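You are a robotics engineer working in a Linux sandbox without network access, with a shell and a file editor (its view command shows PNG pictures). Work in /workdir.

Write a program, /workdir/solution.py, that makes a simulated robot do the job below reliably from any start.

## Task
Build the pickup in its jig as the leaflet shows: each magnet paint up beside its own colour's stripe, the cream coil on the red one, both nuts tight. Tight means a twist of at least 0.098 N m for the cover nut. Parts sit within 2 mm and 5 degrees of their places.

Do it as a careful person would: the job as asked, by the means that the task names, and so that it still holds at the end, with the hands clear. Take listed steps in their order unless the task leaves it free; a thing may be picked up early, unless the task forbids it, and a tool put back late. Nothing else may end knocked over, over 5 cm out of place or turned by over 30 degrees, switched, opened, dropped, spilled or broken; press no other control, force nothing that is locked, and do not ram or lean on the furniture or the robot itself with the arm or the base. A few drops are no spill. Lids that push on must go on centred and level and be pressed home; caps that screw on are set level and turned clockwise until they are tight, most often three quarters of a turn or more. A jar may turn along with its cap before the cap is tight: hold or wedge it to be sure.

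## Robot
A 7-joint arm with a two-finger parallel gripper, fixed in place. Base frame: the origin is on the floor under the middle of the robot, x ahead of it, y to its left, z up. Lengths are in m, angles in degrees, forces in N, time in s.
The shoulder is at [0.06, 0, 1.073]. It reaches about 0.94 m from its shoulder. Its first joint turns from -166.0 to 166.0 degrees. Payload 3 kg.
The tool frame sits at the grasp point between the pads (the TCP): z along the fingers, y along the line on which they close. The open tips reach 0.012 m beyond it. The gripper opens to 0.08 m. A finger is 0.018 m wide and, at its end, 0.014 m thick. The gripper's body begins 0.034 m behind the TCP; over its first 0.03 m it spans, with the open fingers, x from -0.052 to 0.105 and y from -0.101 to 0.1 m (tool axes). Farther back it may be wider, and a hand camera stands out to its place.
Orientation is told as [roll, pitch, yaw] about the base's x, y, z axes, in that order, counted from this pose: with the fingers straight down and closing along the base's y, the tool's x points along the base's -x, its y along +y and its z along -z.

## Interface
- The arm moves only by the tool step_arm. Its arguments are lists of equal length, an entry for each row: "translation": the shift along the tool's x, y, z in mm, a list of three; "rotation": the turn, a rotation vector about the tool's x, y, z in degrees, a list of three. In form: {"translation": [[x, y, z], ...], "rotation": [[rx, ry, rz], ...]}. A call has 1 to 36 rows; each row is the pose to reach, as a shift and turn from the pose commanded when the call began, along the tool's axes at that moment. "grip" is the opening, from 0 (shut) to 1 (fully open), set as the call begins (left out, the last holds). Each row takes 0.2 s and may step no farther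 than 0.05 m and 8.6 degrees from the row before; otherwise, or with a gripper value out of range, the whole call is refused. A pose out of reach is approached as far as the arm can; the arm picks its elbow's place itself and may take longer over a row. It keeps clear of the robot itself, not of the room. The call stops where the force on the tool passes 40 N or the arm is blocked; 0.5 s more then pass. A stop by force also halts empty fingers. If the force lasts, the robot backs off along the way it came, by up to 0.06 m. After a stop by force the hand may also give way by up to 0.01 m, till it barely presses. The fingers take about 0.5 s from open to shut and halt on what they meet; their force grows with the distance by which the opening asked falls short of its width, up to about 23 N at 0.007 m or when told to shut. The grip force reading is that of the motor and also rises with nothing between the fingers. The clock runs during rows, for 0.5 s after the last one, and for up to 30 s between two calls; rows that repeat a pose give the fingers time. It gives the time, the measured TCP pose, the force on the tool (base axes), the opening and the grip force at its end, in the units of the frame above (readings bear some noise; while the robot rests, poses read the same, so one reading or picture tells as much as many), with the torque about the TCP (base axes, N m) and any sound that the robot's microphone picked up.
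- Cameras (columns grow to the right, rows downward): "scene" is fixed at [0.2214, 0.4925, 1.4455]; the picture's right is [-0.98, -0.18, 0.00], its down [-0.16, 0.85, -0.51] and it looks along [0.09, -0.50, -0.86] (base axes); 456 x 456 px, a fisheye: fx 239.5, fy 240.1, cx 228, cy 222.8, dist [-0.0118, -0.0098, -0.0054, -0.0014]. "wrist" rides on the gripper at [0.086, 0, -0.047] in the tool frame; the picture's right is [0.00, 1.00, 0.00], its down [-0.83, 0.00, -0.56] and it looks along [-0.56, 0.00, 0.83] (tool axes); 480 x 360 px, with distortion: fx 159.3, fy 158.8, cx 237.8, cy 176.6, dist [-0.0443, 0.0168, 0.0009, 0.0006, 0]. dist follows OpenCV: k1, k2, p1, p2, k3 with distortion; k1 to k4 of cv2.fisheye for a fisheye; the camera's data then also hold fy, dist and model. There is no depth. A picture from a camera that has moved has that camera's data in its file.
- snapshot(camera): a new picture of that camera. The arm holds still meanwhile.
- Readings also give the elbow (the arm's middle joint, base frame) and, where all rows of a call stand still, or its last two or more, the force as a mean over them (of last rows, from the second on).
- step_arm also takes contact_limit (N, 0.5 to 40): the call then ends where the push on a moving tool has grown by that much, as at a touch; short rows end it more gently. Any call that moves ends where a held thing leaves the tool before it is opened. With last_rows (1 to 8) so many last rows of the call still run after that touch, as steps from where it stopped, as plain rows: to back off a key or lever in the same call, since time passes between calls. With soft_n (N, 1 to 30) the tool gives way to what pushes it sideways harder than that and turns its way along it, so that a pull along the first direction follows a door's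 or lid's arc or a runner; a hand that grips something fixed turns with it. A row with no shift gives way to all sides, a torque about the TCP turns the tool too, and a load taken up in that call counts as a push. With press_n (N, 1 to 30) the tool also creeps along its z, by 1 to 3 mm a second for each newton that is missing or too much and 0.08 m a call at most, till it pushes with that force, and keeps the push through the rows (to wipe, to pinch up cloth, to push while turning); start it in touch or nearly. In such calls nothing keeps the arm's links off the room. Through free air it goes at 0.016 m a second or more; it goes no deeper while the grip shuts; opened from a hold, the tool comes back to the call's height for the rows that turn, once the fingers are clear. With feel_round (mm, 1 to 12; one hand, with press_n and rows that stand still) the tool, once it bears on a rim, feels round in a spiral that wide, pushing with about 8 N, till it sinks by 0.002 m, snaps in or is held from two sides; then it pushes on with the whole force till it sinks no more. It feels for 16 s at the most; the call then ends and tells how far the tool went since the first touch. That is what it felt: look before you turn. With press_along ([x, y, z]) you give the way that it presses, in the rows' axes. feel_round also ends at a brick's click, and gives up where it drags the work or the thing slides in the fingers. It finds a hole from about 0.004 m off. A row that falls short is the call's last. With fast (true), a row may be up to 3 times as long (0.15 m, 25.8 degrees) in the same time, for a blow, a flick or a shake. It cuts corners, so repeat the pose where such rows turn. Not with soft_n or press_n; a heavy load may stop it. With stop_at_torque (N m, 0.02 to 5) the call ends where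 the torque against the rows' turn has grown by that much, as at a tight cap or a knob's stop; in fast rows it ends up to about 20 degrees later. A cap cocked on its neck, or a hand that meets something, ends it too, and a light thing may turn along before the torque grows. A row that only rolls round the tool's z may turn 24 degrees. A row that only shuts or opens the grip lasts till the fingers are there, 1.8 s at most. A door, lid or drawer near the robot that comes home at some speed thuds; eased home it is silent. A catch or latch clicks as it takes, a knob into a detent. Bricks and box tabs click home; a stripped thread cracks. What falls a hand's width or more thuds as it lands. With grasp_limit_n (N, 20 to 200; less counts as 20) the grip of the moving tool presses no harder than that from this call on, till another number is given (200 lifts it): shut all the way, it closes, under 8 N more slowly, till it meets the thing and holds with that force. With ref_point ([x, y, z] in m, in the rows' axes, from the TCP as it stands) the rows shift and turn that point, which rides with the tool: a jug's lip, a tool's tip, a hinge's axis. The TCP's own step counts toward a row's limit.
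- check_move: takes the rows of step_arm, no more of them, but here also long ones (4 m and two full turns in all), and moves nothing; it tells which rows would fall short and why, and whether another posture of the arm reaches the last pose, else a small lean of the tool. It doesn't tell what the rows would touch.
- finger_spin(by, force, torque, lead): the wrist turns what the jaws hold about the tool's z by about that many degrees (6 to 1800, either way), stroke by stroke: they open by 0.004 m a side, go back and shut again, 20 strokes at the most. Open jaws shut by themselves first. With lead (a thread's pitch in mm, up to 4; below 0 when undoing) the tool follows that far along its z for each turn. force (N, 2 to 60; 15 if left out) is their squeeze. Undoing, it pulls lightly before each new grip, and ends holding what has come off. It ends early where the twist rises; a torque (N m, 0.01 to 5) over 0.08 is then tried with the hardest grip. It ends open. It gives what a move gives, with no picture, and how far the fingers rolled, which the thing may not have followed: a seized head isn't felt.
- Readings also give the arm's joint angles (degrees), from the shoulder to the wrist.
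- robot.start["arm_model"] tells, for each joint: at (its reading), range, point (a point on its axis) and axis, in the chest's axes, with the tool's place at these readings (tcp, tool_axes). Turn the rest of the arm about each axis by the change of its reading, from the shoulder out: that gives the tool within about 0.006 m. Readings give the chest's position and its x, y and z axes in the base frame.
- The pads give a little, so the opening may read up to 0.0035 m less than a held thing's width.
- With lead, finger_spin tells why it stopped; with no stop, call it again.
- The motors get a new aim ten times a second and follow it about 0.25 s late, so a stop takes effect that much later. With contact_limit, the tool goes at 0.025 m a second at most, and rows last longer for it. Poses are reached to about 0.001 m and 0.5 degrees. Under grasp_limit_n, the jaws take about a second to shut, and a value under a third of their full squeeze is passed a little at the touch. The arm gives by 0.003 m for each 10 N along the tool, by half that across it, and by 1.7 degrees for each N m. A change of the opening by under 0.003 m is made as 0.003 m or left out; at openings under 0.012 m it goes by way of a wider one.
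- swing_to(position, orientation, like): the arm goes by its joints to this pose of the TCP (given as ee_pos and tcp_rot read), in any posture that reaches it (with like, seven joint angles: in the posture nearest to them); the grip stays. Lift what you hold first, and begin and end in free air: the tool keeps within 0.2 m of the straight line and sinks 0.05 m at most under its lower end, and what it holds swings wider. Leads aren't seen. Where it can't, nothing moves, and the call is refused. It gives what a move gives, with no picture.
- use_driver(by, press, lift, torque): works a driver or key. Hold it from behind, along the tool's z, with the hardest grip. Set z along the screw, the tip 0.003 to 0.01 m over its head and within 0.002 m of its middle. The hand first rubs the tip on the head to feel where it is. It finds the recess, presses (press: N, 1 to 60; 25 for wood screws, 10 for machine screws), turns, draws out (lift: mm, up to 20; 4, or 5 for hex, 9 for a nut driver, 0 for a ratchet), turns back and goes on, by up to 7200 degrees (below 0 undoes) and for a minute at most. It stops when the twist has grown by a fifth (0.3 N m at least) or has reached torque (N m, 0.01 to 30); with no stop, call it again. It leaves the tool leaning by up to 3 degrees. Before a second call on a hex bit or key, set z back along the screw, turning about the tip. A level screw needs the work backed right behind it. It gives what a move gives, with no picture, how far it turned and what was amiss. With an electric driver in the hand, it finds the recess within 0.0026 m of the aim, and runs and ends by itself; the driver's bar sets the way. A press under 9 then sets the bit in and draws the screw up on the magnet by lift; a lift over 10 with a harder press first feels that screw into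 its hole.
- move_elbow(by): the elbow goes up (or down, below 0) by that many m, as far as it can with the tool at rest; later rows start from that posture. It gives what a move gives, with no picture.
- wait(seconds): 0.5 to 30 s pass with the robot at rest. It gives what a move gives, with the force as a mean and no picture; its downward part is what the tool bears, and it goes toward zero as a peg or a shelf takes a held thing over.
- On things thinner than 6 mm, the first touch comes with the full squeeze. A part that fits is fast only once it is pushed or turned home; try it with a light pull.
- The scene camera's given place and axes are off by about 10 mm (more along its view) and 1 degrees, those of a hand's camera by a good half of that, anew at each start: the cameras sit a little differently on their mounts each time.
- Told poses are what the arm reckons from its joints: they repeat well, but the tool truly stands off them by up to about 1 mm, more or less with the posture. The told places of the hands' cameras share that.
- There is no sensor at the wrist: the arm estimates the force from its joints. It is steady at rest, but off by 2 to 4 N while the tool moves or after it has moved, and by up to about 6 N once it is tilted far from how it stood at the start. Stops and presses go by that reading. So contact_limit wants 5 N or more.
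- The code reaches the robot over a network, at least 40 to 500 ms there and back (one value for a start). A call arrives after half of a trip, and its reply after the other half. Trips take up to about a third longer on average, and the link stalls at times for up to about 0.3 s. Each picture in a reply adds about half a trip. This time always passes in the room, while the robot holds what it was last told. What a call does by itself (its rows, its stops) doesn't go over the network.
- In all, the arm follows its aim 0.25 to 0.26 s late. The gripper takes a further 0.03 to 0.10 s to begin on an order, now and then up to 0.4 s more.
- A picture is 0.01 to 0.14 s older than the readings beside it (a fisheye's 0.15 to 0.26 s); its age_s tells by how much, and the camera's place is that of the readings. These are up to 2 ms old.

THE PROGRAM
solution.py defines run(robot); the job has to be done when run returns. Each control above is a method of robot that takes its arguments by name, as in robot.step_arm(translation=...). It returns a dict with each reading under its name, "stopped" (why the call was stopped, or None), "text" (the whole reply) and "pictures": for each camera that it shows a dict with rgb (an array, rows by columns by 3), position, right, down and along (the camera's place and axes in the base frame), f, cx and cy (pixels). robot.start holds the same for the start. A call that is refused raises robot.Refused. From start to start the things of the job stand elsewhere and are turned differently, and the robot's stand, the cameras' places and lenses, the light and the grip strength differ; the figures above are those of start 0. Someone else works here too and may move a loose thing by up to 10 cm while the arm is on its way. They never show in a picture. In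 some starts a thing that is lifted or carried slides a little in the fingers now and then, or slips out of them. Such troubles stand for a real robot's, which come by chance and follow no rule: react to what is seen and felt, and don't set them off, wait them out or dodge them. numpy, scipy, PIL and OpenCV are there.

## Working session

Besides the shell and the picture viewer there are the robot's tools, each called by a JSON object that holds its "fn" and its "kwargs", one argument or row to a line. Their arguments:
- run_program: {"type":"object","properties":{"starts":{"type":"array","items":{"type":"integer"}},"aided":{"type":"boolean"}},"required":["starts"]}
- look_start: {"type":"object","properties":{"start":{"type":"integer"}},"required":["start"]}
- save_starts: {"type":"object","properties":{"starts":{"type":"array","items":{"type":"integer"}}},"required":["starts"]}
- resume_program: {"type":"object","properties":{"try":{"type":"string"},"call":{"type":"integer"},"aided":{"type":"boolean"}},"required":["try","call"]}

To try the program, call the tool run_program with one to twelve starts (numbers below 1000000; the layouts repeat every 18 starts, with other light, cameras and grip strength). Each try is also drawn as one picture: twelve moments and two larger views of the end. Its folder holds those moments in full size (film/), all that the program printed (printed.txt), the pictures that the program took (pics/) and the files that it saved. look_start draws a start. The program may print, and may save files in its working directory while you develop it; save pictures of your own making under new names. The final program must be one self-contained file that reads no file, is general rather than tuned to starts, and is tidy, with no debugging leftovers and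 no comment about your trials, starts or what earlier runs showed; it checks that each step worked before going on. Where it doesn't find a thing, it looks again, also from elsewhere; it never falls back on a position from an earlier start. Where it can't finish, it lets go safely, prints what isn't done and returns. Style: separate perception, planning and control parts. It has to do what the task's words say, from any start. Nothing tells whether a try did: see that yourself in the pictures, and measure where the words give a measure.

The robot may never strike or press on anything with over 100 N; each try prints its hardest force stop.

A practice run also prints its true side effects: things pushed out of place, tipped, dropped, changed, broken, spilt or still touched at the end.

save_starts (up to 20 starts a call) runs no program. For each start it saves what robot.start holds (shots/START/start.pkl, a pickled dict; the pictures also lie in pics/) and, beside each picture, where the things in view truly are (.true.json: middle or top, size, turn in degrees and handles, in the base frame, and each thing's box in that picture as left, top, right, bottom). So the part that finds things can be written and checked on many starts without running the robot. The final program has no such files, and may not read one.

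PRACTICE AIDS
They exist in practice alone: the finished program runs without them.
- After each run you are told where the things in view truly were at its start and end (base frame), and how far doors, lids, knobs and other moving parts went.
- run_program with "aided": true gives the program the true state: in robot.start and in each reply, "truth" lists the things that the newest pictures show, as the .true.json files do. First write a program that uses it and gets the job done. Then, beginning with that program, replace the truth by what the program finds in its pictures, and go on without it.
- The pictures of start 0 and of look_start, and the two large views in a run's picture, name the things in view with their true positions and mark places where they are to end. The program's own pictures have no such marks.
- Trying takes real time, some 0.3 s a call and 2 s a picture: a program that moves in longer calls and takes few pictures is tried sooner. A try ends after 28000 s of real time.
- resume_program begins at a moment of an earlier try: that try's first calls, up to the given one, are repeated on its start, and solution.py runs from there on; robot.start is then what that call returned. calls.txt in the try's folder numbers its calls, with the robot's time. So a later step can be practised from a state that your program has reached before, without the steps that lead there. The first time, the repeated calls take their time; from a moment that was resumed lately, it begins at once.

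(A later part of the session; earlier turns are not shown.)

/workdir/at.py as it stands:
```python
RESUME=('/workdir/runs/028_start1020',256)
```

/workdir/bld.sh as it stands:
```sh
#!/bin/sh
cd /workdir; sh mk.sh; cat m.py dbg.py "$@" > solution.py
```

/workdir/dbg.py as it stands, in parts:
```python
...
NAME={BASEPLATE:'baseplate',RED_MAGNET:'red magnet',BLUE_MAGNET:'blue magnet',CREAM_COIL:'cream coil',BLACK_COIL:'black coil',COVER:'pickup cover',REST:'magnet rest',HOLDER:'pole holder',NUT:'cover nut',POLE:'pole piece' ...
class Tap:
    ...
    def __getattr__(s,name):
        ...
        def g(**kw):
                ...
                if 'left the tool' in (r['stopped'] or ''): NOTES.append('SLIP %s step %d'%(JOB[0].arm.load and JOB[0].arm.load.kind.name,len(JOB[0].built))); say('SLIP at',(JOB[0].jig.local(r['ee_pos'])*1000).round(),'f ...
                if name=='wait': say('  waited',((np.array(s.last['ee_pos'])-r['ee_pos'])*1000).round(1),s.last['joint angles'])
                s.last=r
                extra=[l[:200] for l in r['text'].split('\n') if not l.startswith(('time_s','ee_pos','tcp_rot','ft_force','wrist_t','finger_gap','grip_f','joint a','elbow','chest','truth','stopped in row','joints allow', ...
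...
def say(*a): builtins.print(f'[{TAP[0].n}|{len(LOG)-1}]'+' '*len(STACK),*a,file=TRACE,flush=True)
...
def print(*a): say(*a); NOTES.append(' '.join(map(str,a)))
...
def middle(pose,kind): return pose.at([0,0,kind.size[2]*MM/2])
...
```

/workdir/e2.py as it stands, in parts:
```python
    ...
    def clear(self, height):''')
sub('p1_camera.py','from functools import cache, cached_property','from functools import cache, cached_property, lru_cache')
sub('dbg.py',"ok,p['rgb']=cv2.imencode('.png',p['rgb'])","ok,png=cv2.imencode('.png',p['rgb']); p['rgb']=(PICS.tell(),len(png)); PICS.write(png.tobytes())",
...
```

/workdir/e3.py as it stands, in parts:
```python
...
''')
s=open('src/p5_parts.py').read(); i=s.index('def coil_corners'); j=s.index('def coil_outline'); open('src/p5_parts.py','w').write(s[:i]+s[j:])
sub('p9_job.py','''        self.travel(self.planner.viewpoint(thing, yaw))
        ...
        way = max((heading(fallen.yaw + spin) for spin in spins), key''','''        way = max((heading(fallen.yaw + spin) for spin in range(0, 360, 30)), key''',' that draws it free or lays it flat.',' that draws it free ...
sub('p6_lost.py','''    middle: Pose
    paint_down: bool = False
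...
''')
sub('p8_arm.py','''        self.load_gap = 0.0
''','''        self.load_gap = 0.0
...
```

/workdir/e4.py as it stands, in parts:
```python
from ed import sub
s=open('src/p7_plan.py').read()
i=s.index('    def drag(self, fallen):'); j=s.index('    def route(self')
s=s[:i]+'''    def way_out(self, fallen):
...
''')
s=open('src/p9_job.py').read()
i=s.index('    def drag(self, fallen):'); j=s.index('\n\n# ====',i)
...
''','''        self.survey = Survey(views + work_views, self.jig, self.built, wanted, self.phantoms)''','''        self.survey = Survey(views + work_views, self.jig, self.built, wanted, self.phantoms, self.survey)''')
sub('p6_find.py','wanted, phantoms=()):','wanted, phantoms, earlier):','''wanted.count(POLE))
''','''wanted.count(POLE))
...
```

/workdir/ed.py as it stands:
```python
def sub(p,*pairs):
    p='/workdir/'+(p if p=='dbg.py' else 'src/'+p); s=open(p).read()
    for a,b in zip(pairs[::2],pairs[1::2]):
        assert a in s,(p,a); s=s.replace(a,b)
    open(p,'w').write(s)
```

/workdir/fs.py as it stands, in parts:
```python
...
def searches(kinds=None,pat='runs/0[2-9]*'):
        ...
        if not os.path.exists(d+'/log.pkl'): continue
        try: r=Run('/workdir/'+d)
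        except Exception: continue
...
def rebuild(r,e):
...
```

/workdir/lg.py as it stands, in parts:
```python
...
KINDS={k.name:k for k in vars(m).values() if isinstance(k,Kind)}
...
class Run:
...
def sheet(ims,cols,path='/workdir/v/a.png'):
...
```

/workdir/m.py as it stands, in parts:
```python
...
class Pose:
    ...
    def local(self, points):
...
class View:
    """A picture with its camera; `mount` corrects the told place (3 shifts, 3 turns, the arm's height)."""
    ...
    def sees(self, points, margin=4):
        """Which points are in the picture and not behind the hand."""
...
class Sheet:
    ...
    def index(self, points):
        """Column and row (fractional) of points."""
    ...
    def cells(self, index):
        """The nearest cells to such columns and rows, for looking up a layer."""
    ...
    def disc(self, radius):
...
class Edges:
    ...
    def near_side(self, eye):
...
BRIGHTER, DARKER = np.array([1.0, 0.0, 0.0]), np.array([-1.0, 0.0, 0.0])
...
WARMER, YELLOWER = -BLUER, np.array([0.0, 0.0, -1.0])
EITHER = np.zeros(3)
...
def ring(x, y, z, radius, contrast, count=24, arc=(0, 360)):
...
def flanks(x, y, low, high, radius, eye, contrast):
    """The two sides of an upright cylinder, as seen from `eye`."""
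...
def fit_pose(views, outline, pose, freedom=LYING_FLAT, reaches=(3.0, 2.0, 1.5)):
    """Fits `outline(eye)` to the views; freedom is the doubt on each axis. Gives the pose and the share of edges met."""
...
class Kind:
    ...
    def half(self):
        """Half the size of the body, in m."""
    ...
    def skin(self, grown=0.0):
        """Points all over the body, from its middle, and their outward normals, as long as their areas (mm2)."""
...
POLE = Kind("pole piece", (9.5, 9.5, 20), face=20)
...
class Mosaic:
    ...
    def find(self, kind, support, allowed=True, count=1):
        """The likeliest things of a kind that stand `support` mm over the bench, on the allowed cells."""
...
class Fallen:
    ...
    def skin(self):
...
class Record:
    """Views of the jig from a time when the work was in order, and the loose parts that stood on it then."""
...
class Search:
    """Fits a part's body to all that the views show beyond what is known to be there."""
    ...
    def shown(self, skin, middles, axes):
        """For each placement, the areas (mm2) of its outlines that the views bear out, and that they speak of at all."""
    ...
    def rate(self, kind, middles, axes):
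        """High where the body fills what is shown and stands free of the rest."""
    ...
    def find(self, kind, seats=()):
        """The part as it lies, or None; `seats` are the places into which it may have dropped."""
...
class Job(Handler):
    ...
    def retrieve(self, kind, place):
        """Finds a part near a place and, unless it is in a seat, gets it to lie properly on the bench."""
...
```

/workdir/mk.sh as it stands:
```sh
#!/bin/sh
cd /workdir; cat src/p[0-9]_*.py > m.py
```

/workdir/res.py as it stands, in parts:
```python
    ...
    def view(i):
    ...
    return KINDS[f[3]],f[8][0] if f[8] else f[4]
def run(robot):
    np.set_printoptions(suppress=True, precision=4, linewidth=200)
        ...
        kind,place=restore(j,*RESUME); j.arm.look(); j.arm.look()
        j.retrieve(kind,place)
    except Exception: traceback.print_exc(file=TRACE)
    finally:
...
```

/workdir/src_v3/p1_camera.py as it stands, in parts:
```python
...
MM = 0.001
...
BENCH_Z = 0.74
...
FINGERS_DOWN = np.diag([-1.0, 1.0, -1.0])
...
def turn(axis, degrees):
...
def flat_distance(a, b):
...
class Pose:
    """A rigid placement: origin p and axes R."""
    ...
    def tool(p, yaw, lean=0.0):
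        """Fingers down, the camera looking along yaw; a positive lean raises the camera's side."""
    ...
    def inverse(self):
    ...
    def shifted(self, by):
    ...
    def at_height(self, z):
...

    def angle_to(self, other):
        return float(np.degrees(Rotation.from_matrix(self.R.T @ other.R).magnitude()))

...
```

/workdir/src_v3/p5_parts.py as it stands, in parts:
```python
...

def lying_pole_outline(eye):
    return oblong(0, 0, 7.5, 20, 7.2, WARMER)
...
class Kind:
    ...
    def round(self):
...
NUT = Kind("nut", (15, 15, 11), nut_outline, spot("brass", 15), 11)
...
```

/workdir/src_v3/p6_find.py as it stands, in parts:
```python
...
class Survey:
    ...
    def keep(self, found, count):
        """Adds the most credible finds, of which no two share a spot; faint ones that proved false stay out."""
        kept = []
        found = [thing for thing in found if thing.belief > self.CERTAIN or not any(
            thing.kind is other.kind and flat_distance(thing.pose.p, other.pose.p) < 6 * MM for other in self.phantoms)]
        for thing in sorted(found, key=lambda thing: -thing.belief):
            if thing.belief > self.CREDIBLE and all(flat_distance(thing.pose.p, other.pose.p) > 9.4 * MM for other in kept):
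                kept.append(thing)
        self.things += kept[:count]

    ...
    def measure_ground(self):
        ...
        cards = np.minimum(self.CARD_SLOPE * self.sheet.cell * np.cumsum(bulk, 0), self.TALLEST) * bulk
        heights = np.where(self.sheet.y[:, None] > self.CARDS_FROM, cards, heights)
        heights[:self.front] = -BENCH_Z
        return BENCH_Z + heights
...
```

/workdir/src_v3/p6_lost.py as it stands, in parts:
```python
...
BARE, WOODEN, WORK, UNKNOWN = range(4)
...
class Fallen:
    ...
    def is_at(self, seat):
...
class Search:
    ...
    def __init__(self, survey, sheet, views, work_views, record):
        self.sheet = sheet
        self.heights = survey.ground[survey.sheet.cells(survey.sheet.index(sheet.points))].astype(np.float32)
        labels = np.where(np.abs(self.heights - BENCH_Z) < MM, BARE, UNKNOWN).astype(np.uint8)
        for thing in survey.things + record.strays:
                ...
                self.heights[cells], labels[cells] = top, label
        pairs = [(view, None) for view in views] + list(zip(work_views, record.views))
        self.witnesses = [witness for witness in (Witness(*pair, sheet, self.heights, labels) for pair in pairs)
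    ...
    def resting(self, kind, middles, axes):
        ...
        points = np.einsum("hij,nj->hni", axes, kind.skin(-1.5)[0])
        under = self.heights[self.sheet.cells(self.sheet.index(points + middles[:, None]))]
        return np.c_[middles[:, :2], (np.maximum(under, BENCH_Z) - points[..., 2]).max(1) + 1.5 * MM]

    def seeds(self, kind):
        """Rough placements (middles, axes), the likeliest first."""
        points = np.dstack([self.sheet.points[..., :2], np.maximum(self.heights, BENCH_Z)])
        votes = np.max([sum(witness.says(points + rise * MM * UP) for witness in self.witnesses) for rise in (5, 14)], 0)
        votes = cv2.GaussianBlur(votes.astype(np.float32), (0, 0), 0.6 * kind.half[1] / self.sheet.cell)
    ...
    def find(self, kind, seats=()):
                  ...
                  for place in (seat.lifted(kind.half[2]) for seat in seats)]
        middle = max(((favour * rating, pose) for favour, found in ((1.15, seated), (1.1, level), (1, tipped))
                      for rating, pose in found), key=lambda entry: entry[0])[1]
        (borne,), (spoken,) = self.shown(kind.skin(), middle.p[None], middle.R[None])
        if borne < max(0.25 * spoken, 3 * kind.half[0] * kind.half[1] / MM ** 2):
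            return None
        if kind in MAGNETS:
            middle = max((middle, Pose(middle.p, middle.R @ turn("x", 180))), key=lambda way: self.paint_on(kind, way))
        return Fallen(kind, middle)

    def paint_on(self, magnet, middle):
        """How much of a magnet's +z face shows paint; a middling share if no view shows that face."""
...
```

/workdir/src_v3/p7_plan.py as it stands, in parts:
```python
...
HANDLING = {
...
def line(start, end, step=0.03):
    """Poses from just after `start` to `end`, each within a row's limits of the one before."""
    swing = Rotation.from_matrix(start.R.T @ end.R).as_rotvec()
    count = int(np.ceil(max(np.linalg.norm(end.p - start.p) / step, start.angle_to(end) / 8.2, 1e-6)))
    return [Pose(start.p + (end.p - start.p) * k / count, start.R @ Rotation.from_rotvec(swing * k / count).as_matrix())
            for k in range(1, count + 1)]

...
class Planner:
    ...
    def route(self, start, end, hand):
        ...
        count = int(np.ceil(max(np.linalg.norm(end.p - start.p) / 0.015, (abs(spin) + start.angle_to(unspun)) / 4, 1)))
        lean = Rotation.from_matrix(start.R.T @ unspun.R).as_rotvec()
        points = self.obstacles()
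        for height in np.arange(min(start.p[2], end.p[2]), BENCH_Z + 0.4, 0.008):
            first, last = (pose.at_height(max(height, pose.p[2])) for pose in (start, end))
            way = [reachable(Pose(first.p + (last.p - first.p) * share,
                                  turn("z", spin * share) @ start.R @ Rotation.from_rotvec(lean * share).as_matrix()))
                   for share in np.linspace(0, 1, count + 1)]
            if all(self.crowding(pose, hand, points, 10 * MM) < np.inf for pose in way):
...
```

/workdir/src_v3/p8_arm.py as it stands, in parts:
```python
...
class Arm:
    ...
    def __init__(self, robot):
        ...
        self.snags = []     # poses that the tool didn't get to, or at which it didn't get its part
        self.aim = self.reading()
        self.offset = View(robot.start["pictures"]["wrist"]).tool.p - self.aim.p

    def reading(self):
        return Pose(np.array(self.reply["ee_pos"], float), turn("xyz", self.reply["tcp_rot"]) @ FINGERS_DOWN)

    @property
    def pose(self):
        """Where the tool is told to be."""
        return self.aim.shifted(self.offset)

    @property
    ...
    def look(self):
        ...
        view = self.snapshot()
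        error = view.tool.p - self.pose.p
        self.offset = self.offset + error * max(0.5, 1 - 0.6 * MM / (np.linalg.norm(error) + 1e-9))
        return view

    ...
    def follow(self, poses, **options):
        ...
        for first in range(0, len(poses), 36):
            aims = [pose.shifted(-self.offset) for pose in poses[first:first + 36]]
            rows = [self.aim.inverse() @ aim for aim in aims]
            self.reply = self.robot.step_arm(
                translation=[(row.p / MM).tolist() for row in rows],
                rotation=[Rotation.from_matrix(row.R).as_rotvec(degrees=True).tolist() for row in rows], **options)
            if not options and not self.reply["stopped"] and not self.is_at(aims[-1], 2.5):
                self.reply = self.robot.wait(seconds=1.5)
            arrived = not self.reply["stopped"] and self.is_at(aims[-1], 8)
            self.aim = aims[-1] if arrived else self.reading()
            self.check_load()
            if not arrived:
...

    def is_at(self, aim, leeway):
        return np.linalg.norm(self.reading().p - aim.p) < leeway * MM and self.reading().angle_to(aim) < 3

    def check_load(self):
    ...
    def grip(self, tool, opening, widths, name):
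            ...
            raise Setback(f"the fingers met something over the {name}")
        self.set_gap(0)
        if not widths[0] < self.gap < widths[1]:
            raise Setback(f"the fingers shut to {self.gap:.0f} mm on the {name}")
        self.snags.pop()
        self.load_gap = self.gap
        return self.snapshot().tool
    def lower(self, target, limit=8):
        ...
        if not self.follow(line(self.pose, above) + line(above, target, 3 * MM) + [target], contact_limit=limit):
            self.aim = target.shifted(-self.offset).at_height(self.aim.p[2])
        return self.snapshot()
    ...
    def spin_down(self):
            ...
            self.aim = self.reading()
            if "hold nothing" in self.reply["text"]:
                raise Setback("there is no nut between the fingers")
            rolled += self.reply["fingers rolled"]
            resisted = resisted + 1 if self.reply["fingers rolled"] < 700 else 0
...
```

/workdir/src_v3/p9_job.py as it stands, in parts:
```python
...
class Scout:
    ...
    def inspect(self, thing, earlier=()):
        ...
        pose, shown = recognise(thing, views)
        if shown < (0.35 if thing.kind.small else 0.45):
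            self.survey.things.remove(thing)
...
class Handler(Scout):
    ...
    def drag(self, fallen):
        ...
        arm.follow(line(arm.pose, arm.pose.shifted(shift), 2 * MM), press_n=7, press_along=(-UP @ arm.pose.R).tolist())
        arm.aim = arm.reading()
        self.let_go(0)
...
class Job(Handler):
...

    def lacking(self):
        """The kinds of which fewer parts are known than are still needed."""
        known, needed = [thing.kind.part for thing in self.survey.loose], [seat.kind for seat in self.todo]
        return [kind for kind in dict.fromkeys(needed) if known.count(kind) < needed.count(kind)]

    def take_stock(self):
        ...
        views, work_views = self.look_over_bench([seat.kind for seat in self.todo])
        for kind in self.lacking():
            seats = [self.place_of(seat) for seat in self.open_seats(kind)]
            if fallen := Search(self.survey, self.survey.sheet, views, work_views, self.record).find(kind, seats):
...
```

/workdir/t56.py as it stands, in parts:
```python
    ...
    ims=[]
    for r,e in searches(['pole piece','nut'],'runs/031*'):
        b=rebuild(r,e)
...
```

```bash
cd /workdir; cp -r src src_v4; cat > e1.py <<'E'
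from ed import sub
sub('p1_camera.py','''    def angle_to(self, other):''','''    def towards(self, other, share):
        """The pose that lies this share of the way to another."""
        swing = Rotation.from_matrix(self.R.T @ other.R).as_rotvec()
        return Pose(self.p + share * (other.p - self.p), self.R @ Rotation.from_rotvec(share * swing).as_matrix())

    def angle_to(self, other):''')
sub('p7_plan.py','''    swing = Rotation.from_matrix(start.R.T @ end.R).as_rotvec()
    count''','''    count''','''    return [Pose(start.p + (end.p - start.p) * k / count, start.R @ Rotation.from_rotvec(swing * k / count).as_matrix())
            for k in range(1, count + 1)]''','''    return [start.towards(end, k / count) for k in range(1, count + 1)]''',
'''        lean = Rotation.from_matrix(start.R.T @ unspun.R).as_rotvec()
''','',
'''            way = [reachable(Pose(first.p + (last.p - first.p) * share,
                                  turn("z", spin * share) @ start.R @ Rotation.from_rotvec(lean * share).as_matrix()))
                   for share in np.linspace(0, 1, count + 1)]''','''            way = [reachable(Pose(first.towards(last, share).p, turn("z", spin * share) @ start.towards(unspun, share).R))
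                   for share in np.linspace(0, 1, count + 1)]''')
sub('p8_arm.py','''        self.aim = self.reading()
        self.offset = View(robot.start["pictures"]["wrist"]).tool.p - self.aim.p

    def reading(self):
        return Pose(np.array(self.reply["ee_pos"], float), turn("xyz", self.reply["tcp_rot"]) @ FINGERS_DOWN)

    @property
    def pose(self):
        """Where the tool is told to be."""
        return self.aim.shifted(self.offset)
''','''        self.offset = np.zeros(3)    # from the tool's reading to its place as the hand camera's data have it
        self.pose = self.reading()   # where the tool is told to be

    def reading(self):
        return Pose(self.reply["ee_pos"] + self.offset, turn("xyz", self.reply["tcp_rot"]) @ FINGERS_DOWN)
''','''        error = view.tool.p - self.pose.p
        self.offset = self.offset + error * max(0.5, 1 - 0.6 * MM / (np.linalg.norm(error) + 1e-9))
''','''        self.offset = view.tool.p - self.reply["ee_pos"]
        self.pose = self.pose.towards(view.tool, 0.5 if self.is_at(self.pose, 1.2, 0.8) else 0.8)
''','''            aims = [pose.shifted(-self.offset) for pose in poses[first:first + 36]]
            rows = [self.aim.inverse() @ aim for aim in aims]
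''','''            aims = poses[first:first + 36]
            rows = [self.pose.inverse() @ aim for aim in aims]
''','''            if not options and not self.reply["stopped"] and not self.is_at(aims[-1], 2.5):
                self.reply = self.robot.wait(seconds=1.5)
            arrived = not self.reply["stopped"] and self.is_at(aims[-1], 8)
            self.aim = aims[-1] if arrived else self.reading()
''','''            short = "out of reach" in self.reply["text"] and not self.is_at(aims[-1], 8, 3)
            arrived = not self.reply["stopped"] and not short
            self.pose = aims[-1] if arrived and self.is_at(aims[-1], 4, 1.5) else self.reading()
''','''    def is_at(self, aim, leeway):
        return np.linalg.norm(self.reading().p - aim.p) < leeway * MM and self.reading().angle_to(aim) < 3
''','''    def is_at(self, aim, millimetres, degrees):
        return np.linalg.norm(self.reading().p - aim.p) < millimetres * MM and self.reading().angle_to(aim) < degrees
''','''self.aim = target.shifted(-self.offset).at_height(self.aim.p[2])''','''self.pose = target.at_height(self.pose.p[2])''',
'self.aim = self.reading()','self.pose = self.reading()',
'''            if "hold nothing" in self.reply["text"]:
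                raise Setback("there is no nut between the fingers")
''','''            if "nothing" in (self.reply["stopped"] or ""):
                raise Astray("the nut has left the fingers", NUT, self.pose.p)
''','''        self.set_gap(0)
        self.roll(90, **options)
''','''        self.set_gap(0)
        if abs(self.gap - HANDLING[NUT].width) > 1.5:
            raise Astray("there is no nut on the stud", NUT, start.p)
        self.roll(90, **options)
''')
sub('p9_job.py','arm.aim = arm.reading()','arm.pose = arm.reading()',
'''        if shown < (0.35 if thing.kind.small else 0.45):''','''        if shown < (0.62 if thing.kind is NUT and not earlier else 0.35 if thing.kind.small else 0.45):''',
'''    def lacking(self):
        """The kinds of which fewer parts are known than are still needed."""
        known, needed = [thing.kind.part for thing in self.survey.loose], [seat.kind for seat in self.todo]
''','''    def lacking(self, belief=0.0):
        """The kinds of which fewer parts are known, with such belief, than are still needed."""
        known = [thing.kind.part for thing in self.survey.loose if thing.belief > belief]
        needed = [seat.kind for seat in self.todo]
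''','''        for kind in self.lacking():
            seats''','''        for kind in self.lacking(Survey.CERTAIN):
            seats''')
sub('p5_parts.py','''def lying_pole_outline(eye):''','''def tumbled_nut_outline(eye):
    """From the nut's middle, whichever way up it is."""
    face = np.copysign(5.5, eye[2])
    return (ring(0, 0, face, 7.5, EITHER) + ring(0, 0, face, 2.2, DARKER, 12)
            + ring(0, 0, -face, 7.5, EITHER).near_side(eye) + flanks(0, 0, -5.5, 5.5, 7.5, eye, YELLOWER))


def lying_pole_outline(eye):''')
sub('p6_find.py','''        """Adds the most credible finds, of which no two share a spot; faint ones that proved false stay out."""
        kept = []
        found = [thing for thing in found if thing.belief > self.CERTAIN or not any(
            thing.kind is other.kind and flat_distance(thing.pose.p, other.pose.p) < 6 * MM for other in self.phantoms)]
        for thing in sorted(found, key=lambda thing: -thing.belief):
            if thing.belief > self.CREDIBLE and all(flat_distance(thing.pose.p, other.pose.p) > 9.4 * MM for other in kept):
                kept.append(thing)
''','''        """Adds the most credible finds, of which no two share a spot; each time one proved false, it takes more."""
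        kept = []
        for thing in sorted(found, key=lambda thing: -thing.belief):
            false = sum(thing.kind is other.kind and flat_distance(thing.pose.p, other.pose.p) < 6 * MM
                        for other in self.phantoms)
            if (thing.belief > self.CREDIBLE + false * (self.CERTAIN - self.CREDIBLE)
                    and all(flat_distance(thing.pose.p, other.pose.p) > 9.4 * MM for other in kept)):
                kept.append(thing)
''','''        heights = np.where(self.sheet.y[:, None] > self.CARDS_FROM, cards, heights)
''','''        heights = np.where(self.sheet.y[:, None] > self.CARDS_FROM, ndimage.maximum_filter1d(cards, 13), heights)
''')
sub('p6_lost.py','''        pairs = [(view, None)''','''        self.floor = np.where((labels == UNKNOWN) & (self.heights > BENCH_Z + 40 * MM), 2.0, np.maximum(self.heights, BENCH_Z))
        pairs = [(view, None)''','''        under = self.heights[self.sheet.cells(self.sheet.index(points + middles[:, None]))]
        return np.c_[middles[:, :2], (np.maximum(under, BENCH_Z) - points[..., 2]).max(1) + 1.5 * MM]''','''        under = self.floor[self.sheet.cells(self.sheet.index(points + middles[:, None]))]
        return np.c_[middles[:, :2], (under - points[..., 2]).max(1) + 1.5 * MM]''','''np.maximum(self.heights, BENCH_Z)])
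        votes''','''self.floor])
        votes''','''        return Fallen(kind, middle)

    def paint_on''','''        return Fallen(kind, self.nut_by_edges(middle) if kind is NUT else middle)

    def nut_by_edges(self, middle):
        """A nut's pose from its rims and hole, as its bulk is much the same whichever way up it is."""
        views = sorted((witness.view for witness in self.witnesses if witness.view.sees(middle.p)),
                       key=lambda view: np.linalg.norm(view.camera.p - middle.p))[:5]
        ways = np.array([middle.R, np.eye(3)] + [turn("xz", (90, yaw)) for yaw in range(0, 180, 30)])
        starts = map(Pose, self.resting(NUT, np.tile(middle.p, (len(ways), 1)), ways), ways)
        pose, met = max((fit_pose(views, tumbled_nut_outline, start, (3, 3, 3, 20, 20, 0)) for start in starts),
                        key=lambda fit: fit[1])
        return pose if met > 0.45 else middle

    def paint_on''')
sub('dbg.py','''                if name=='wait': say('  waited',((np.array(s.last['ee_pos'])-r['ee_pos'])*1000).round(1),s.last['joint angles'])
''','')
E
python3 e1.py && sh mk.sh && python3 -c "import m"; grep -n "aim\b" src/p*.py; cat runs/0[23]*/trace.txt | grep -a -c 'hold nothing'; grep -a -h 'stopped in row' runs/031_start1025/printed.txt runs/031_start1025/calls.txt | head -3
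```

```text
src/p8_arm.py:47:        """A picture from rest in free air; it also tells how far the tool stands off its aim."""
src/p8_arm.py:63:            rows = [self.pose.inverse() @ aim for aim in aims]
src/p8_arm.py:75:    def is_at(self, aim, millimetres, degrees):
src/p8_arm.py:76:        return np.linalg.norm(self.reading().p - aim.p) < millimetres * MM and self.reading().angle_to(aim) < degrees
src/p8_arm.py:86:            raise Setback(self.reply["stopped"] or "the arm fell short of its aim")
0
```

```bash
cd /workdir; python3 - <<'E'
from ed import sub
sub('p8_arm.py','''if "nothing" in (self.reply["stopped"] or ""):''','''if "nothing" in self.reply["text"]:''')
E
sh mk.sh; cat >> fs.py <<'E'
_so=survey_of
def survey_of(r,i):
    S=_so(r,i); S.ground=S.ground.astype(float).round(6)
    if int(r.dir.split('/')[-1][:3])<32: S.ground=np.where(S.sheet.y[:,None]>0.14,m.ndimage.maximum_filter1d(S.ground,13),S.ground)
    return S
def rated(X,kind,f):
    (b,),(s,)=X.shown(kind.skin(),f.middle.p[None],f.middle.R[None]); return 'borne %d spoken %d rate %d'%(b,s,X.rate(kind,f.middle.p[None],f.middle.R[None])[0])
E
cat > t57.py <<'E'
from fs import *
for r,e in searches(['pole piece','nut'],'runs/0[23][6-9 01]*'):
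    b=rebuild(r,e)
    if not b: continue
    X,tr,idx=b; kind=KINDS[e[3]]
    f=X.find(kind,[Pose(*p) for p in e[6]])
    t=f and tr and min(tr,key=lambda t:np.linalg.norm(t['centre']-f.middle.p))
    print(r.dir[-13:],e[1],e[3][:4],'was',e[8] and (r.jig.local(e[8][0])*1000).round(),'now',f and ((r.jig.local(f.middle.p)*1000).round(),f.lie,rated(X,kind,f),t and (round(np.linalg.norm(t['centre']-f.middle.p)*1000),t['tilt'])),flush=True)
E
cat > t58.py <<'E'
from fs import *
for d in sorted(glob.glob('runs/0[23][89 01]*'))[-14:]:
    try: r=Run('/workdir/'+d)
    except Exception: continue
    ev=[e for e in r.ev if e[0]=='survey']
    if not ev or not r.jig: continue
    for e in ev[:1]+ev[-1:][:len(ev)-1]:
        S=survey_of(r,e[1]); V=[r.view(i) for i in range(e[1]-21,e[1])]
        X=Search(S,S.sheet,V[:-4],V[-4:],m.Record(V[-4:],[]))
        for kind in (POLE,NUT):
            f=X.find(kind)
            tr=[t for p in r.log[e[1]-21:e[1]] for t in p['truth'] or [] if t['name']==NAME[kind]]
            print(d[-13:],e[1],kind.name,f and ((r.jig.local(f.middle.p)*1000).round(),f.lie,rated(X,kind,f),tr and round(min(np.linalg.norm(t['centre']-f.middle.p) for t in tr)*1000)),flush=True)
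E
(python3 t57.py > o57.txt 2>&1 &) ; timeout 560 python3 t58.py; cat o57.txt
```

```text
028_start1015 34 pole piece (array([495., -90.,  -4.]), 'askew', 'borne 100 spoken 254 rate 145', 393)
028_start1015 34 nut None
028_start1015 218 pole piece (array([495., -90.,  -5.]), 'sideways', 'borne 85 spoken 277 rate 138', 393)
028_start1015 218 nut None
028_start1018 34 pole piece None
028_start1018 34 nut None
028_start1019 34 pole piece (array([430., -81.,  -4.]), 'askew', 'borne 174 spoken 261 rate 295', 360)
028_start1019 34 nut None
028_start1019 185 pole piece (array([426., -81.,  -3.]), 'askew', 'borne 108 spoken 255 rate 239', 356)
028_start1019 185 nut None
028_start1020 34 pole piece None
028_start1020 34 nut None
028_start1020 420 pole piece (array([212.,  45.,  -7.]), 'sideways', 'borne 1288 spoken 1303 rate 1093', 191)
028_start1020 420 nut (array([210.,  43.,  -6.]), 'upright', 'borne 1605 spoken 1606 rate 1273', 140)
028_start1021 34 pole piece None
028_start1021 34 nut None
028_start1021 176 pole piece None
028_start1021 176 nut None
028_start1022 34 pole piece None
028_start1022 34 nut None
028_start1022 221 pole piece None
028_start1022 221 nut None
031_start1023 34 pole piece None
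031_start1023 34 nut None
031_start1023 286 pole piece None
031_start1023 286 nut None
031_start1024 34 pole piece (array([422.,  62.,  -4.]), 'askew', 'borne 108 spoken 134 rate 172', 355)
031_start1024 34 nut None
031_start1024 111 pole piece None
031_start1024 111 nut None
031_start1025 34 pole piece None
031_start1025 34 nut None
031_start1025 412 pole piece None
031_start1025 412 nut None
031_start1027 34 pole piece None
031_start1027 34 nut None
031_start1027 108 pole piece None
031_start1027 108 nut None
031_start1033 34 pole piece (array([424.,  74.,  -7.]), 'sideways', 'borne 174 spoken 202 rate 243', 345)
031_start1033 34 nut None
031_start1033 344 pole piece (array([424., -73.,  -5.]), 'sideways', 'borne 246 spoken 270 rate 330', 394)
031_start1033 344 nut None
031_start1036 34 pole piece None
031_start1036 34 nut None
031_start1036 367 pole piece None
031_start1036 367 nut None
/026_start108 91 nut was [-108.  -14.   -6.] now (array([-108.,  -14.,   -6.]), 'upright', 'borne 2214 spoken 2229 rate 1697', (386, 0))
/027_start113 301 pole was [113.  56.  -7.] now (array([113.,  56.,  -7.]), 'sideways', 'borne 1175 spoken 1391 rate 1902', (2, 90))
/027_start113 339 pole was [-136.  128.   -7.] now (array([-136.,  128.,   -7.]), 'sideways', 'borne 524 spoken 669 rate 901', (2, 90))
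/027_start113 377 pole was [-73. 172.  -7.] now (array([-73., 172.,  -7.]), 'sideways', 'borne 804 spoken 1161 rate 1445', (3, 90))
/027_start113 403 pole was [-116.   27.   -7.] now (array([-116.,   27.,   -7.]), 'sideways', 'borne 1281 spoken 1488 rate 2008', (1, 90))
/027_start113 465 pole was [37. -5. 27.] now (array([37., -5., 27.]), 'sideways', 'borne 369 spoken 434 rate 504', (2, 87))
/027_start113 480 pole was [  30. -107.   -7.] now (array([  30., -107.,   -7.]), 'sideways', 'borne 1452 spoken 1648 rate 2304', (1, 90))
/027_start113 576 pole was [ 66. -75.  -7.] now (array([ 66., -75.,  -7.]), 'sideways', 'borne 1323 spoken 1584 rate 2177', (1, 90))
028_start1019 164 pole was [-125.  183.    0.] now None
031_start1023 181 pole was [-66. -67.  -7.] now (array([-66., -67.,  -7.]), 'sideways', 'borne 1129 spoken 1227 rate 1750', (2, 90))
031_start1023 229 pole was [  9. -95.  -7.] now (array([  9., -95.,  -7.]), 'sideways', 'borne 936 spoken 1124 rate 1520', (2, 90))
031_start1023 265 pole was None now None
031_start1025 247 pole was [25. 68. -7.] now (array([25., 68., -7.]), 'sideways', 'borne 1385 spoken 1494 rate 2103', (1, 90))
031_start1025 297 pole was [226. -97.  -7.] now (array([226., -97.,  -7.]), 'sideways', 'borne 828 spoken 940 rate 1387', (1, 90))
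031_start1025 375 nut was [193.  58.  -4.] now (array([193.,  59.,  -5.]), 'sideways', 'borne 1449 spoken 1450 rate 1767', (2, 90))
031_start1025 390 nut was [192.  61.  -6.] now (array([192.,  61.,  -4.]), 'sideways', 'borne 1582 spoken 1583 rate 1892', (2, 90))
031_start1036 231 pole was [187. 203.  -6.] now None
031_start1036 240 pole was [182. 245.  61.] now None
031_start1036 345 nut was [133.  99.  -6.] now (array([133.,  99.,  -7.]), 'upright', 'borne 1757 spoken 1759 rate 2138', (1, 0))
```

```bash
cd /workdir; python3 - <<'E'
from ed import sub
sub('p6_lost.py','''        self.heights = survey.ground[survey.sheet.cells(survey.sheet.index(sheet.points))].astype(np.float32)
''','''        ground = survey.ground[survey.sheet.cells(survey.sheet.index(sheet.points))].astype(np.float32)
        walls = cv2.dilate(ground * (ground > BENCH_Z + 30 * MM), sheet.disc(12 * MM))
        self.heights = np.maximum(ground, walls)
''','''        self.floor = np.where((labels == UNKNOWN) & (self.heights > BENCH_Z + 40 * MM), 2.0, np.maximum(self.heights, BENCH_Z))
''','''        self.floor = np.maximum(self.heights, BENCH_Z) + (walls > 0)    # nothing comes to rest on the walls
''','''        middle = max(((favour * rating, pose) for favour, found in ((1.15, seated), (1.1, level), (1, tipped))
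                      for rating, pose in found), key=lambda entry: entry[0])[1]
''','''        _, rating, middle = max(((favour * rating, rating, pose) for favour, found in ((1.15, seated), (1.1, level), (1, tipped))
                                 for rating, pose in found), key=lambda entry: entry[0])
''','''        if borne < max(0.25 * spoken, 3 * kind.half[0] * kind.half[1] / MM ** 2):
''','''        least = 3 if any(map(Fallen(kind, middle).is_at, seats)) else 8
        if borne < max(0.25 * spoken, least * kind.half[0] * kind.half[1] / MM ** 2) or rating < 0.95 * borne:
''')
E
sh mk.sh; sed -i "s/searches(\['pole piece','nut'\]/searches(None/; s/e\[3\]\[:4\]/e[3][:6]/" t57.py; (python3 t57.py > o57.txt 2>&1 &) ; timeout 560 python3 t58.py | grep -v None; sleep 60; cut -c1-200 o57.txt
```

```text
/026_start108 58 basepl was [-68. -16.  12.] now (array([-68., -16.,  12.]), 'upright', 'borne 15218 spoken 19827 rate 16252', (12, 6))
/026_start108 91 nut was [-108.  -14.   -6.] now None
/026_start108 123 basepl was [-67. -16.  12.] now (array([-67., -16.,  12.]), 'upright', 'borne 12436 spoken 17390 rate 13466', (13, 6))
/026_start108 156 basepl was [-67. -24.  12.] now (array([-67., -24.,  12.]), 'upright', 'borne 14691 spoken 20599 rate 16060', (11, 6))
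/026_start108 189 basepl was [-66. -24.  12.] now (array([-66., -24.,  12.]), 'upright', 'borne 14933 spoken 20328 rate 16196', (11, 6))
/027_start108 58 basepl was [-69. -19.  12.] now (array([-69., -19.,  12.]), 'upright', 'borne 15623 spoken 20183 rate 16771', (11, 7))
/027_start108 73 basepl was [ -18. -120.   -5.] now (array([ -18., -120.,   -5.]), 'upright', 'borne 42572 spoken 46879 rate 47997', (11, 0))
/027_start108 99 red ma was [ 2. -3.  5.] now (array([ 2., -3.,  5.]), 'upright', 'borne 6562 spoken 6798 rate 7084', (1, 0))
/027_start108 111 red ma was [  4. -31.   5.] now (array([  4., -31.,   5.]), 'upright', 'borne 9617 spoken 10152 rate 11017', (2, 6))
/027_start108 126 red ma was [  -1. -106.   -9.] now (array([  -1., -106.,   -9.]), 'upright', 'borne 18637 spoken 19193 rate 22103', (0, 0))
/027_start108 152 blue m was [-48.  64.  -2.] now (array([-48.,  64.,  -2.]), 'upright', 'borne 11942 spoken 12923 rate 14462', (2, 166))
/027_start108 167 blue m was [ -16. -121.   -9.] now (array([ -16., -121.,   -9.]), 'upright', 'borne 13477 spoken 15968 rate 17620', (2, 180))
/027_start108 180 blue m was [ -14. -120.   -9.] now (array([ -14., -120.,   -9.]), 'upright', 'borne 13474 spoken 15642 rate 17410', (1, 180))
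/027_start108 195 blue m was [ -14. -120.   -9.] now (array([ -14., -120.,   -9.]), 'upright', 'borne 13617 spoken 16185 rate 17736', (1, 180))
/027_start108 210 blue m was [ -14. -120.   -9.] now (array([ -14., -120.,   -9.]), 'upright', 'borne 13585 spoken 16224 rate 17711', (1, 180))
/027_start108 225 blue m was [ -15. -120.   -9.] now (array([ -15., -120.,   -9.]), 'upright', 'borne 13777 spoken 16294 rate 17924', (1, 180))
/027_start108 258 blue m was [ 39. -88.  -9.] now (array([ 39., -88.,  -9.]), 'upright', 'borne 14796 spoken 17177 rate 19224', (2, 180))
/027_start108 271 blue m was [ 36. -88.  -5.] now (array([ 36., -88.,  -5.]), 'upright', 'borne 13879 spoken 14379 rate 16534', (4, 172))
/027_start108 286 blue m was [  -4. -105.   -9.] now (array([  -4., -105.,   -9.]), 'upright', 'borne 14462 spoken 17141 rate 18693', (2, 180))
/027_start108 301 blue m was [  -2. -104.   -9.] now (array([  -2., -104.,   -9.]), 'upright', 'borne 14330 spoken 16690 rate 18566', (1, 180))
/027_start108 316 blue m was [  -0. -105.   -9.] now (array([  -0., -105.,   -9.]), 'upright', 'borne 14348 spoken 16799 rate 18613', (1, 180))
/027_start108 331 blue m was [  -0. -105.   -9.] now (array([  -0., -105.,   -9.]), 'upright', 'borne 14422 spoken 16874 rate 18645', (1, 180))
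/027_start108 346 blue m was [   0. -104.   -9.] now (array([   0., -104.,   -9.]), 'upright', 'borne 14444 spoken 16954 rate 18732', (2, 180))
/027_start108 382 blue m was [   0. -105.   -9.] now (array([   0., -105.,   -9.]), 'upright', 'borne 14408 spoken 17075 rate 18753', (1, 180))
/027_start108 397 blue m was [  -0. -104.   -9.] now (array([  -0., -104.,   -9.]), 'upright', 'borne 14335 spoken 17025 rate 18593', (2, 180))
/027_start108 412 blue m was [  -1. -105.   -9.] now (array([  -1., -105.,   -9.]), 'upright', 'borne 14604 spoken 16834 rate 18892', (2, 180))
/027_start108 427 blue m was [  -0. -105.   -9.] now (array([  -0., -105.,   -9.]), 'upright', 'borne 14532 spoken 16927 rate 18778', (1, 180))
/027_start108 442 blue m was [   0. -105.   -9.] now (array([   0., -105.,   -9.]), 'upright', 'borne 14432 spoken 17064 rate 18767', (2, 180))
/027_start108 457 blue m was [   1. -105.   -9.] now (array([   1., -105.,   -9.]), 'upright', 'borne 14390 spoken 16978 rate 18689', (1, 180))
/027_start108 493 blue m was [  -0. -105.   -9.] now (array([  -0., -105.,   -9.]), 'upright', 'borne 14589 spoken 16991 rate 18855', (1, 180))
/027_start108 508 blue m was [  -0. -105.   -9.] now (array([  -0., -105.,   -9.]), 'upright', 'borne 14302 spoken 16807 rate 18616', (1, 180))
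/027_start108 523 blue m was [   1. -105.   -9.] now (array([   1., -105.,   -9.]), 'upright', 'borne 14287 spoken 17044 rate 18578', (2, 180))
/027_start108 538 blue m was [   1. -105.   -9.] now (array([   1., -105.,   -9.]), 'upright', 'borne 14412 spoken 16829 rate 18673', (1, 180))
/027_start108 553 blue m was [   2. -104.   -9.] now (array([   2., -104.,   -9.]), 'upright', 'borne 14354 spoken 17162 rate 18666', (1, 180))
/027_start109 58 basepl was [ 78. -35.  12.] now (array([ 78., -35.,  12.]), 'upright', 'borne 22871 spoken 27331 rate 25586', (9, 6))
/027_start109 69 basepl was [ 301. -134.   -5.] now (array([ 301., -134.,   -5.]), 'upright', 'borne 29171 spoken 30710 rate 32629', (11, 0))
/027_start109 95 red ma was [-113.    9.   -1.] now (array([-113.,    9.,   -1.]), 'upright', 'borne 13483 spoken 13633 rate 15379', (1, 14))
/027_start109 134 red ma was [ -15. -119.   -9.] now (array([ -15., -119.,   -9.]), 'upright', 'borne 17823 spoken 18496 rate 21050', (2, 0))
/027_start109 160 blue m was [-119.   36.   -1.] now (array([-119.,   36.,   -1.]), 'askew', 'borne 10092 spoken 11054 rate 12280', (2, 10))
/027_start109 175 blue m was [ -15. -121.   -9.] now (array([ -15., -121.,   -9.]), 'upright', 'borne 15156 spoken 17284 rate 19098', (2, 0))
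/027_start109 201 black  was None now None
/027_start110 58 basepl was [78. -0. -0.] now (array([78., -0., -0.]), 'askew', 'borne 19438 spoken 23209 rate 20476', (22, 13))
/027_start110 73 basepl was [  30. -149.   -5.] now (array([  30., -149.,   -5.]), 'upright', 'borne 32872 spoken 43507 rate 38483', (11, 0))
/027_start110 99 red ma was [-49. -87.  -9.] now (array([-49., -87.,  -9.]), 'upright', 'borne 17339 spoken 17624 rate 20254', (2, 0))
/027_start110 115 red ma was [  16. -120.   -9.] now (array([  16., -120.,   -9.]), 'upright', 'borne 18487 spoken 19174 rate 21964', (2, 0))
/027_start110 141 blue m was [69. 74. -9.] now (array([69., 74., -9.]), 'upright', 'borne 16899 spoken 18104 rate 20528', (1, 0))
/027_start110 154 blue m was [40. 82. -9.] now (array([40., 82., -9.]), 'upright', 'borne 15693 spoken 17568 rate 19184', (1, 0))
/027_start110 170 blue m was [  14. -121.   -9.] now (array([  14., -121.,   -9.]), 'upright', 'borne 15846 spoken 17907 rate 20033', (1, 0))
/027_start110 196 black  was [ 7. 44.  7.] now (array([ 7., 44.,  7.]), 'upright', 'borne 9045 spoken 9563 rate 10540', (2, 14))
/027_start110 211 black  was [  16. -122.   -5.] now (array([  16., -122.,   -5.]), 'upright', 'borne 16599 spoken 19596 rate 21317', (1, 0))
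/027_start110 249 cream  was [  1. -10.  18.] now (array([  1., -10.,  18.]), 'askew', 'borne 7727 spoken 7879 rate 8814', (4, 58))
/027_start110 261 cream  was [  0. -16.  19.] now (array([  0., -16.,  19.]), 'upright', 'borne 7428 spoken 7645 rate 7673', (2, 161))
/027_start110 273 cream  was [  1. -41.  12.] now (array([  1., -41.,  12.]), 'upright', 'borne 7263 spoken 8106 rate 8648', (3, 90))
/027_start110 288 cream  was [  15. -120.   -1.] now (array([  15., -120.,   -1.]), 'sideways', 'borne 18115 spoken 18701 rate 21665', (2, 90))
/027_start110 300 cream  was [ 15. -90.  -1.] now (array([ 15., -90.,  -1.]), 'sideways', 'borne 17815 spoken 18429 rate 21325', (1, 90))
/027_start110 312 cream  was [  16. -119.   -1.] now (array([  16., -119.,   -1.]), 'sideways', 'borne 18083 spoken 18714 rate 21653', (1, 90))
/027_start110 345 cream  was [ 16. -89.  -1.] now (array([ 16., -89.,  -1.]), 'sideways', 'borne 17852 spoken 18458 rate 21290', (1, 90))
/027_start110 357 cream  was [  16. -117.   -1.] now (array([  16., -117.,   -1.]), 'sideways', 'borne 18166 spoken 18798 rate 21677', (1, 90))
/027_start110 369 cream  was [ 17. -87.  -1.] now (array([ 17., -87.,  -1.]), 'sideways', 'borne 17816 spoken 18407 rate 21266', (2, 90))
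/027_start110 381 cream  was [  16. -116.   -1.] now (array([  16., -116.,   -1.]), 'sideways', 'borne 18212 spoken 18855 rate 21796', (1, 90))
/027_start110 393 cream  was [ 17. -85.  -1.] now (array([ 17., -85.,  -1.]), 'sideways', 'borne 17823 spoken 18402 rate 21280', (1, 90))
/027_start110 405 cream  was [  17. -115.   -1.] now (array([  17., -115.,   -1.]), 'sideways', 'borne 18217 spoken 18816 rate 21759', (1, 90))
/027_start110 438 cream  was [ 17. -84.  -1.] now (array([ 17., -84.,  -1.]), 'sideways', 'borne 17782 spoken 18325 rate 21192', (1, 90))
/027_start110 450 cream  was [  18. -113.   -1.] now (array([  18., -113.,   -1.]), 'sideways', 'borne 18231 spoken 18862 rate 21820', (1, 90))
/027_start110 462 cream  was [ 18. -83.  -1.] now (array([ 18., -83.,  -1.]), 'sideways', 'borne 17781 spoken 18325 rate 21208', (2, 90))
/027_start110 474 cream  was [  18. -111.   -1.] now (array([  18., -111.,   -1.]), 'sideways', 'borne 18274 spoken 18898 rate 21871', (1, 90))
/027_start110 486 cream  was [ 19. -81.  -1.] now (array([ 19., -81.,  -1.]), 'sideways', 'borne 17708 spoken 18271 rate 21104', (1, 90))
/027_start110 498 cream  was [  19. -110.   -1.] now (array([  19., -110.,   -1.]), 'sideways', 'borne 18247 spoken 18866 rate 21844', (1, 90))
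/027_start110 531 cream  was [ 30. -79.  -1.] now (array([ 30., -79.,  -1.]), 'sideways', 'borne 12613 spoken 16982 rate 15133', (11, 90))
/027_start110 543 cream  was [  18. -108.   -1.] now (array([  18., -108.,   -1.]), 'sideways', 'borne 18147 spoken 18707 rate 21650', (1, 90))
/027_start110 555 cream  was [  19. -137.   -1.] now (array([  19., -137.,   -1.]), 'sideways', 'borne 18185 spoken 18751 rate 21694', (2, 90))
```

```bash
cd /workdir; sleep 200; tail -n +65 o57.txt | cut -c1-200 | awk '{print}' | grep -E 'pole|nut|None'; python3 - <<'E'
from ed import sub
sub('p6_lost.py',''' or rating < 0.95 * borne:''',''' or kind.small and rating < borne:''')
s=open('res.py').read()
s=s.replace("        j.retrieve(kind,place)\n","        j.arm.snags+=SNAGS(j); j.retrieve(kind,place)\n        if GO_ON: j.run()\n").replace("def run(robot):","GO_ON=False; SNAGS=lambda j:[]\ndef run(robot):")
open('res.py','w').write(s)
E
printf "RESUME=('/workdir/runs/031_start1025',1056)\nGO_ON=True\n" > at.py; sh bld.sh res.py at.py; ls runs/031_start1025
```

```text
/027_start113 301 pole p was [113.  56.  -7.] now (array([113.,  56.,  -7.]), 'sideways', 'borne 1175 spoken 1391 rate 1902', (2, 90))
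/027_start113 339 pole p was [-136.  128.   -7.] now (array([-136.,  128.,   -7.]), 'sideways', 'borne 524 spoken 669 rate 901', (2, 90))
/027_start113 377 pole p was [-73. 172.  -7.] now (array([-73., 172.,  -7.]), 'sideways', 'borne 804 spoken 1161 rate 1445', (3, 90))
/027_start113 403 pole p was [-116.   27.   -7.] now (array([-116.,   27.,   -7.]), 'sideways', 'borne 1281 spoken 1488 rate 2008', (1, 90))
/027_start113 465 pole p was [37. -5. 27.] now (array([37., -5., 27.]), 'sideways', 'borne 369 spoken 434 rate 504', (2, 87))
/027_start113 480 pole p was [  30. -107.   -7.] now (array([  30., -107.,   -7.]), 'sideways', 'borne 1452 spoken 1648 rate 2304', (1, 90))
/027_start113 576 pole p was [ 66. -75.  -7.] now (array([ 66., -75.,  -7.]), 'sideways', 'borne 1323 spoken 1584 rate 2177', (1, 90))
calls.txt
film
film.png
log.pkl
pics
pics.bin
printed.txt
solution.py
trace.txt
```

{"fn": "resume_program", "kwargs": {
  "try": "031_start1025",
  "call": 1056,
  "aided": true
}}

```text
start 1025: the program ran to its end; ended at 2628 s after 429 calls; force stops 0; side effects: none; picture: runs/032_start1025/film.png
truly, at the start (base frame, m): baseplate middle [0.374, 0.25, 0.758], turned -167.0 degrees; red magnet middle [0.446, 0.528, 0.757], turned -54.0 degrees; cream coil middle [0.589, 0.073, 0.747], turned 98.0 degrees; blue magnet middle [0.49, 0.56, 0.757], turned -54.0 degrees; black coil middle [0.607, 0.211, 0.747], turned -111.0 degrees; pole piece middle [0.174, 0.504, 0.75], turned 36.0 degrees; pole piece middle [0.214, 0.328, 0.75], turned -130.0 degrees; pole piece middle [0.265, 0.311, 0.75], turned -150.0 degrees; pole piece middle [0.337, 0.51, 0.75], turned -17.0 degrees; pole piece middle [0.157, 0.379, 0.75], turned 91.0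 degrees; pickup cover middle [0.795, 0.219, 0.748], turned -139.0 degrees; pole holder middle [0.289, 0.416, 0.748], turned -45.0 degrees
truly, at the end (base frame, m): pickup cover middle [0.494, 0.331, 0.769], turned -44.0 degrees; cover nut middle [0.45, 0.374, 0.783], turned 45.0 degrees; cover nut middle [0.537, 0.289, 0.783], turned 166.0 degrees; pickup leaflet middle [0.734, 0.559, 0.873], turned -49.0 degrees; magnet rest middle [0.468, 0.544, 0.747], turned -54.0 degrees; pole holder middle [0.289, 0.416, 0.748], turned -45.0 degrees; burnt valve middle [0.728, 0.068, 0.786], turned -45.0 degrees; valve holder middle [0.728, 0.068, 0.75], turned -41.0 degrees
```

```bash
cd /workdir; cut -c1-200 runs/032_start1025/trace.txt | head -120
```

```text
[2|1] retrieve
[23|11]     FOUND nut [192.  61.  -4.] sideways tilt 89 bench True down False | true [-0.3  1.9  0.4] tilt 90 yaw 89
[23|11]  lift_off
[28|13]   lower off [ 0.31  0.21 -0.14]
[31|14]   set_down
[33|15]      held nut [ 2.6  1.4 -1.4] tilt 148 vs 0 
[34|15]       ! step_arm stopped in row 7: the force on the tool changed by as much as was aske F [-0.1, -0.4, -1.8] gap 0.0147 []
[35|16]       held nut [ 3.   0.9 -1.6] tilt 148 vs 0 
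[35|16]    lower off [ 0.29 -0.15  0.8 ]
[59|26]     FOUND nut [200.  61.  -7.] upright tilt 2 bench True down False | true [-0.2  1.8 -0.1] tilt 180 yaw 7
[59|26]  visit nut[200.  61. -12.]b3.00
[61|27]      seen nut 1 shown 0.93 moved [-0.4 -0.6] 0.0 | true [ 0.2  2.4 -0.5]  tilt 180
[61|27] recover
[64|27]  look_over_bench
[64|27]   straighten_arm
[111|48]  [('magne', -168, 133, -12, 1.77), ('nut', 200, 60, -12, 1.99)]
[111|48] fetch nut(61.0, 0, 25)
[111|48]  visit nut[200.  60. -12.]b1.99
[113|49]      seen nut 1 shown 0.95 moved [ 0.3 -0.5] 0.0 | true [ 0.2  2.3 -0.5]  tilt 180
[115|50]       seen nut 2 shown 0.98 moved [-0. -0.] 0.0 | true [ 0.2  2.3 -0.5]  tilt 180
[118|51]    lower off [ 0.13 -0.31 -0.11]
[120|52]     gap 14.8 grasp [ 0.   0.  16.3] tilt 0
[121|52] insert nut(61.0, 0, 25)
[123|53]    held nut [-2.  -0.6  0.3] tilt 180 vs 0 
[125|54]     held nut [-1.7 -0.6 -0.3] tilt 180 vs 0 
[125|54]  lower off [ 0.26 -0.16  0.19]
[125|54]  screw
[126|54]     ! finger_spin  F [-1.4, -1.5, -1.4] gap 0.0251 ['fingers rolled: 720.0', 'strokes: 5']
[127|54]     ! finger_spin  F [0.9, 1.0, -1.4] gap 0.0251 ['fingers rolled: 720.0', 'strokes: 5']
[128|54]     ! finger_spin  F [-0.4, 0.5, -1.2] gap 0.0251 ['fingers rolled: 720.0', 'strokes: 5']
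[129|54]     ! finger_spin  F [-0.9, -1.7, -1.8] gap 0.0251 ['fingers rolled: 720.0', 'strokes: 5']
[134|54]   wring 0
[138|54]   wring 0
[142|54]   wring 0
[146|54]   wring 0
[150|54]   wring 0
[154|54]   wring 0
[154|54] Setback: the nut doesn't tighten
[154|54] recover
[157|54]  retrieve
[178|64]      NOT FOUND nut [(-63, 1, 31, 0), (59, 2, 31, 180)]
[178|64]  look_over_bench
[178|64]   straighten_arm
[225|85]  [('magne', -168, 133, -12, 1.78)]
[225|85]    NOT FOUND nut [(-63, 1, 31, 0), (59, 2, 31, 180)]
[225|85] fetch nut(61.0, 0, 25)
[225|85] Setback: no nut is to be seen
[225|85] recover
[228|85]  look_over_bench
[228|85]   straighten_arm
[275|106]  [('magne', -168, 133, -12, 1.77)]
[275|106]    NOT FOUND nut [(-63, 1, 31, 0), (59, 2, 31, 180)]
[275|106] fetch nut(61.0, 0, 25)
[275|106] Setback: no nut is to be seen
[275|106] recover
[278|106]  look_over_bench
[278|106]   straighten_arm
[325|127]  [('magne', -169, 134, -12, 1.81)]
[325|127]    NOT FOUND nut [(-63, 1, 31, 0), (59, 2, 31, 180)]
[325|127] fetch nut(61.0, 0, 25)
[325|127] Setback: no nut is to be seen
[325|127] recover
[328|127]  look_over_bench
[328|127]   straighten_arm
[375|148]  [('magne', -169, 133, -12, 1.79)]
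[375|148]    NOT FOUND nut [(-63, 1, 31, 0), (59, 2, 31, 180)]
[375|148] fetch nut(61.0, 0, 25)
[375|148] Setback: no nut is to be seen
[375|148] recover
[378|148]  look_over_bench
[378|148]   straighten_arm
[425|169]  [('magne', -168, 133, -12, 1.79)]
[425|169]    NOT FOUND nut [(-63, 1, 31, 0), (59, 2, 31, 180)]
[425|169] fetch nut(61.0, 0, 25)
[425|169] Setback: no nut is to be seen
[429|169] Not done: nut
```

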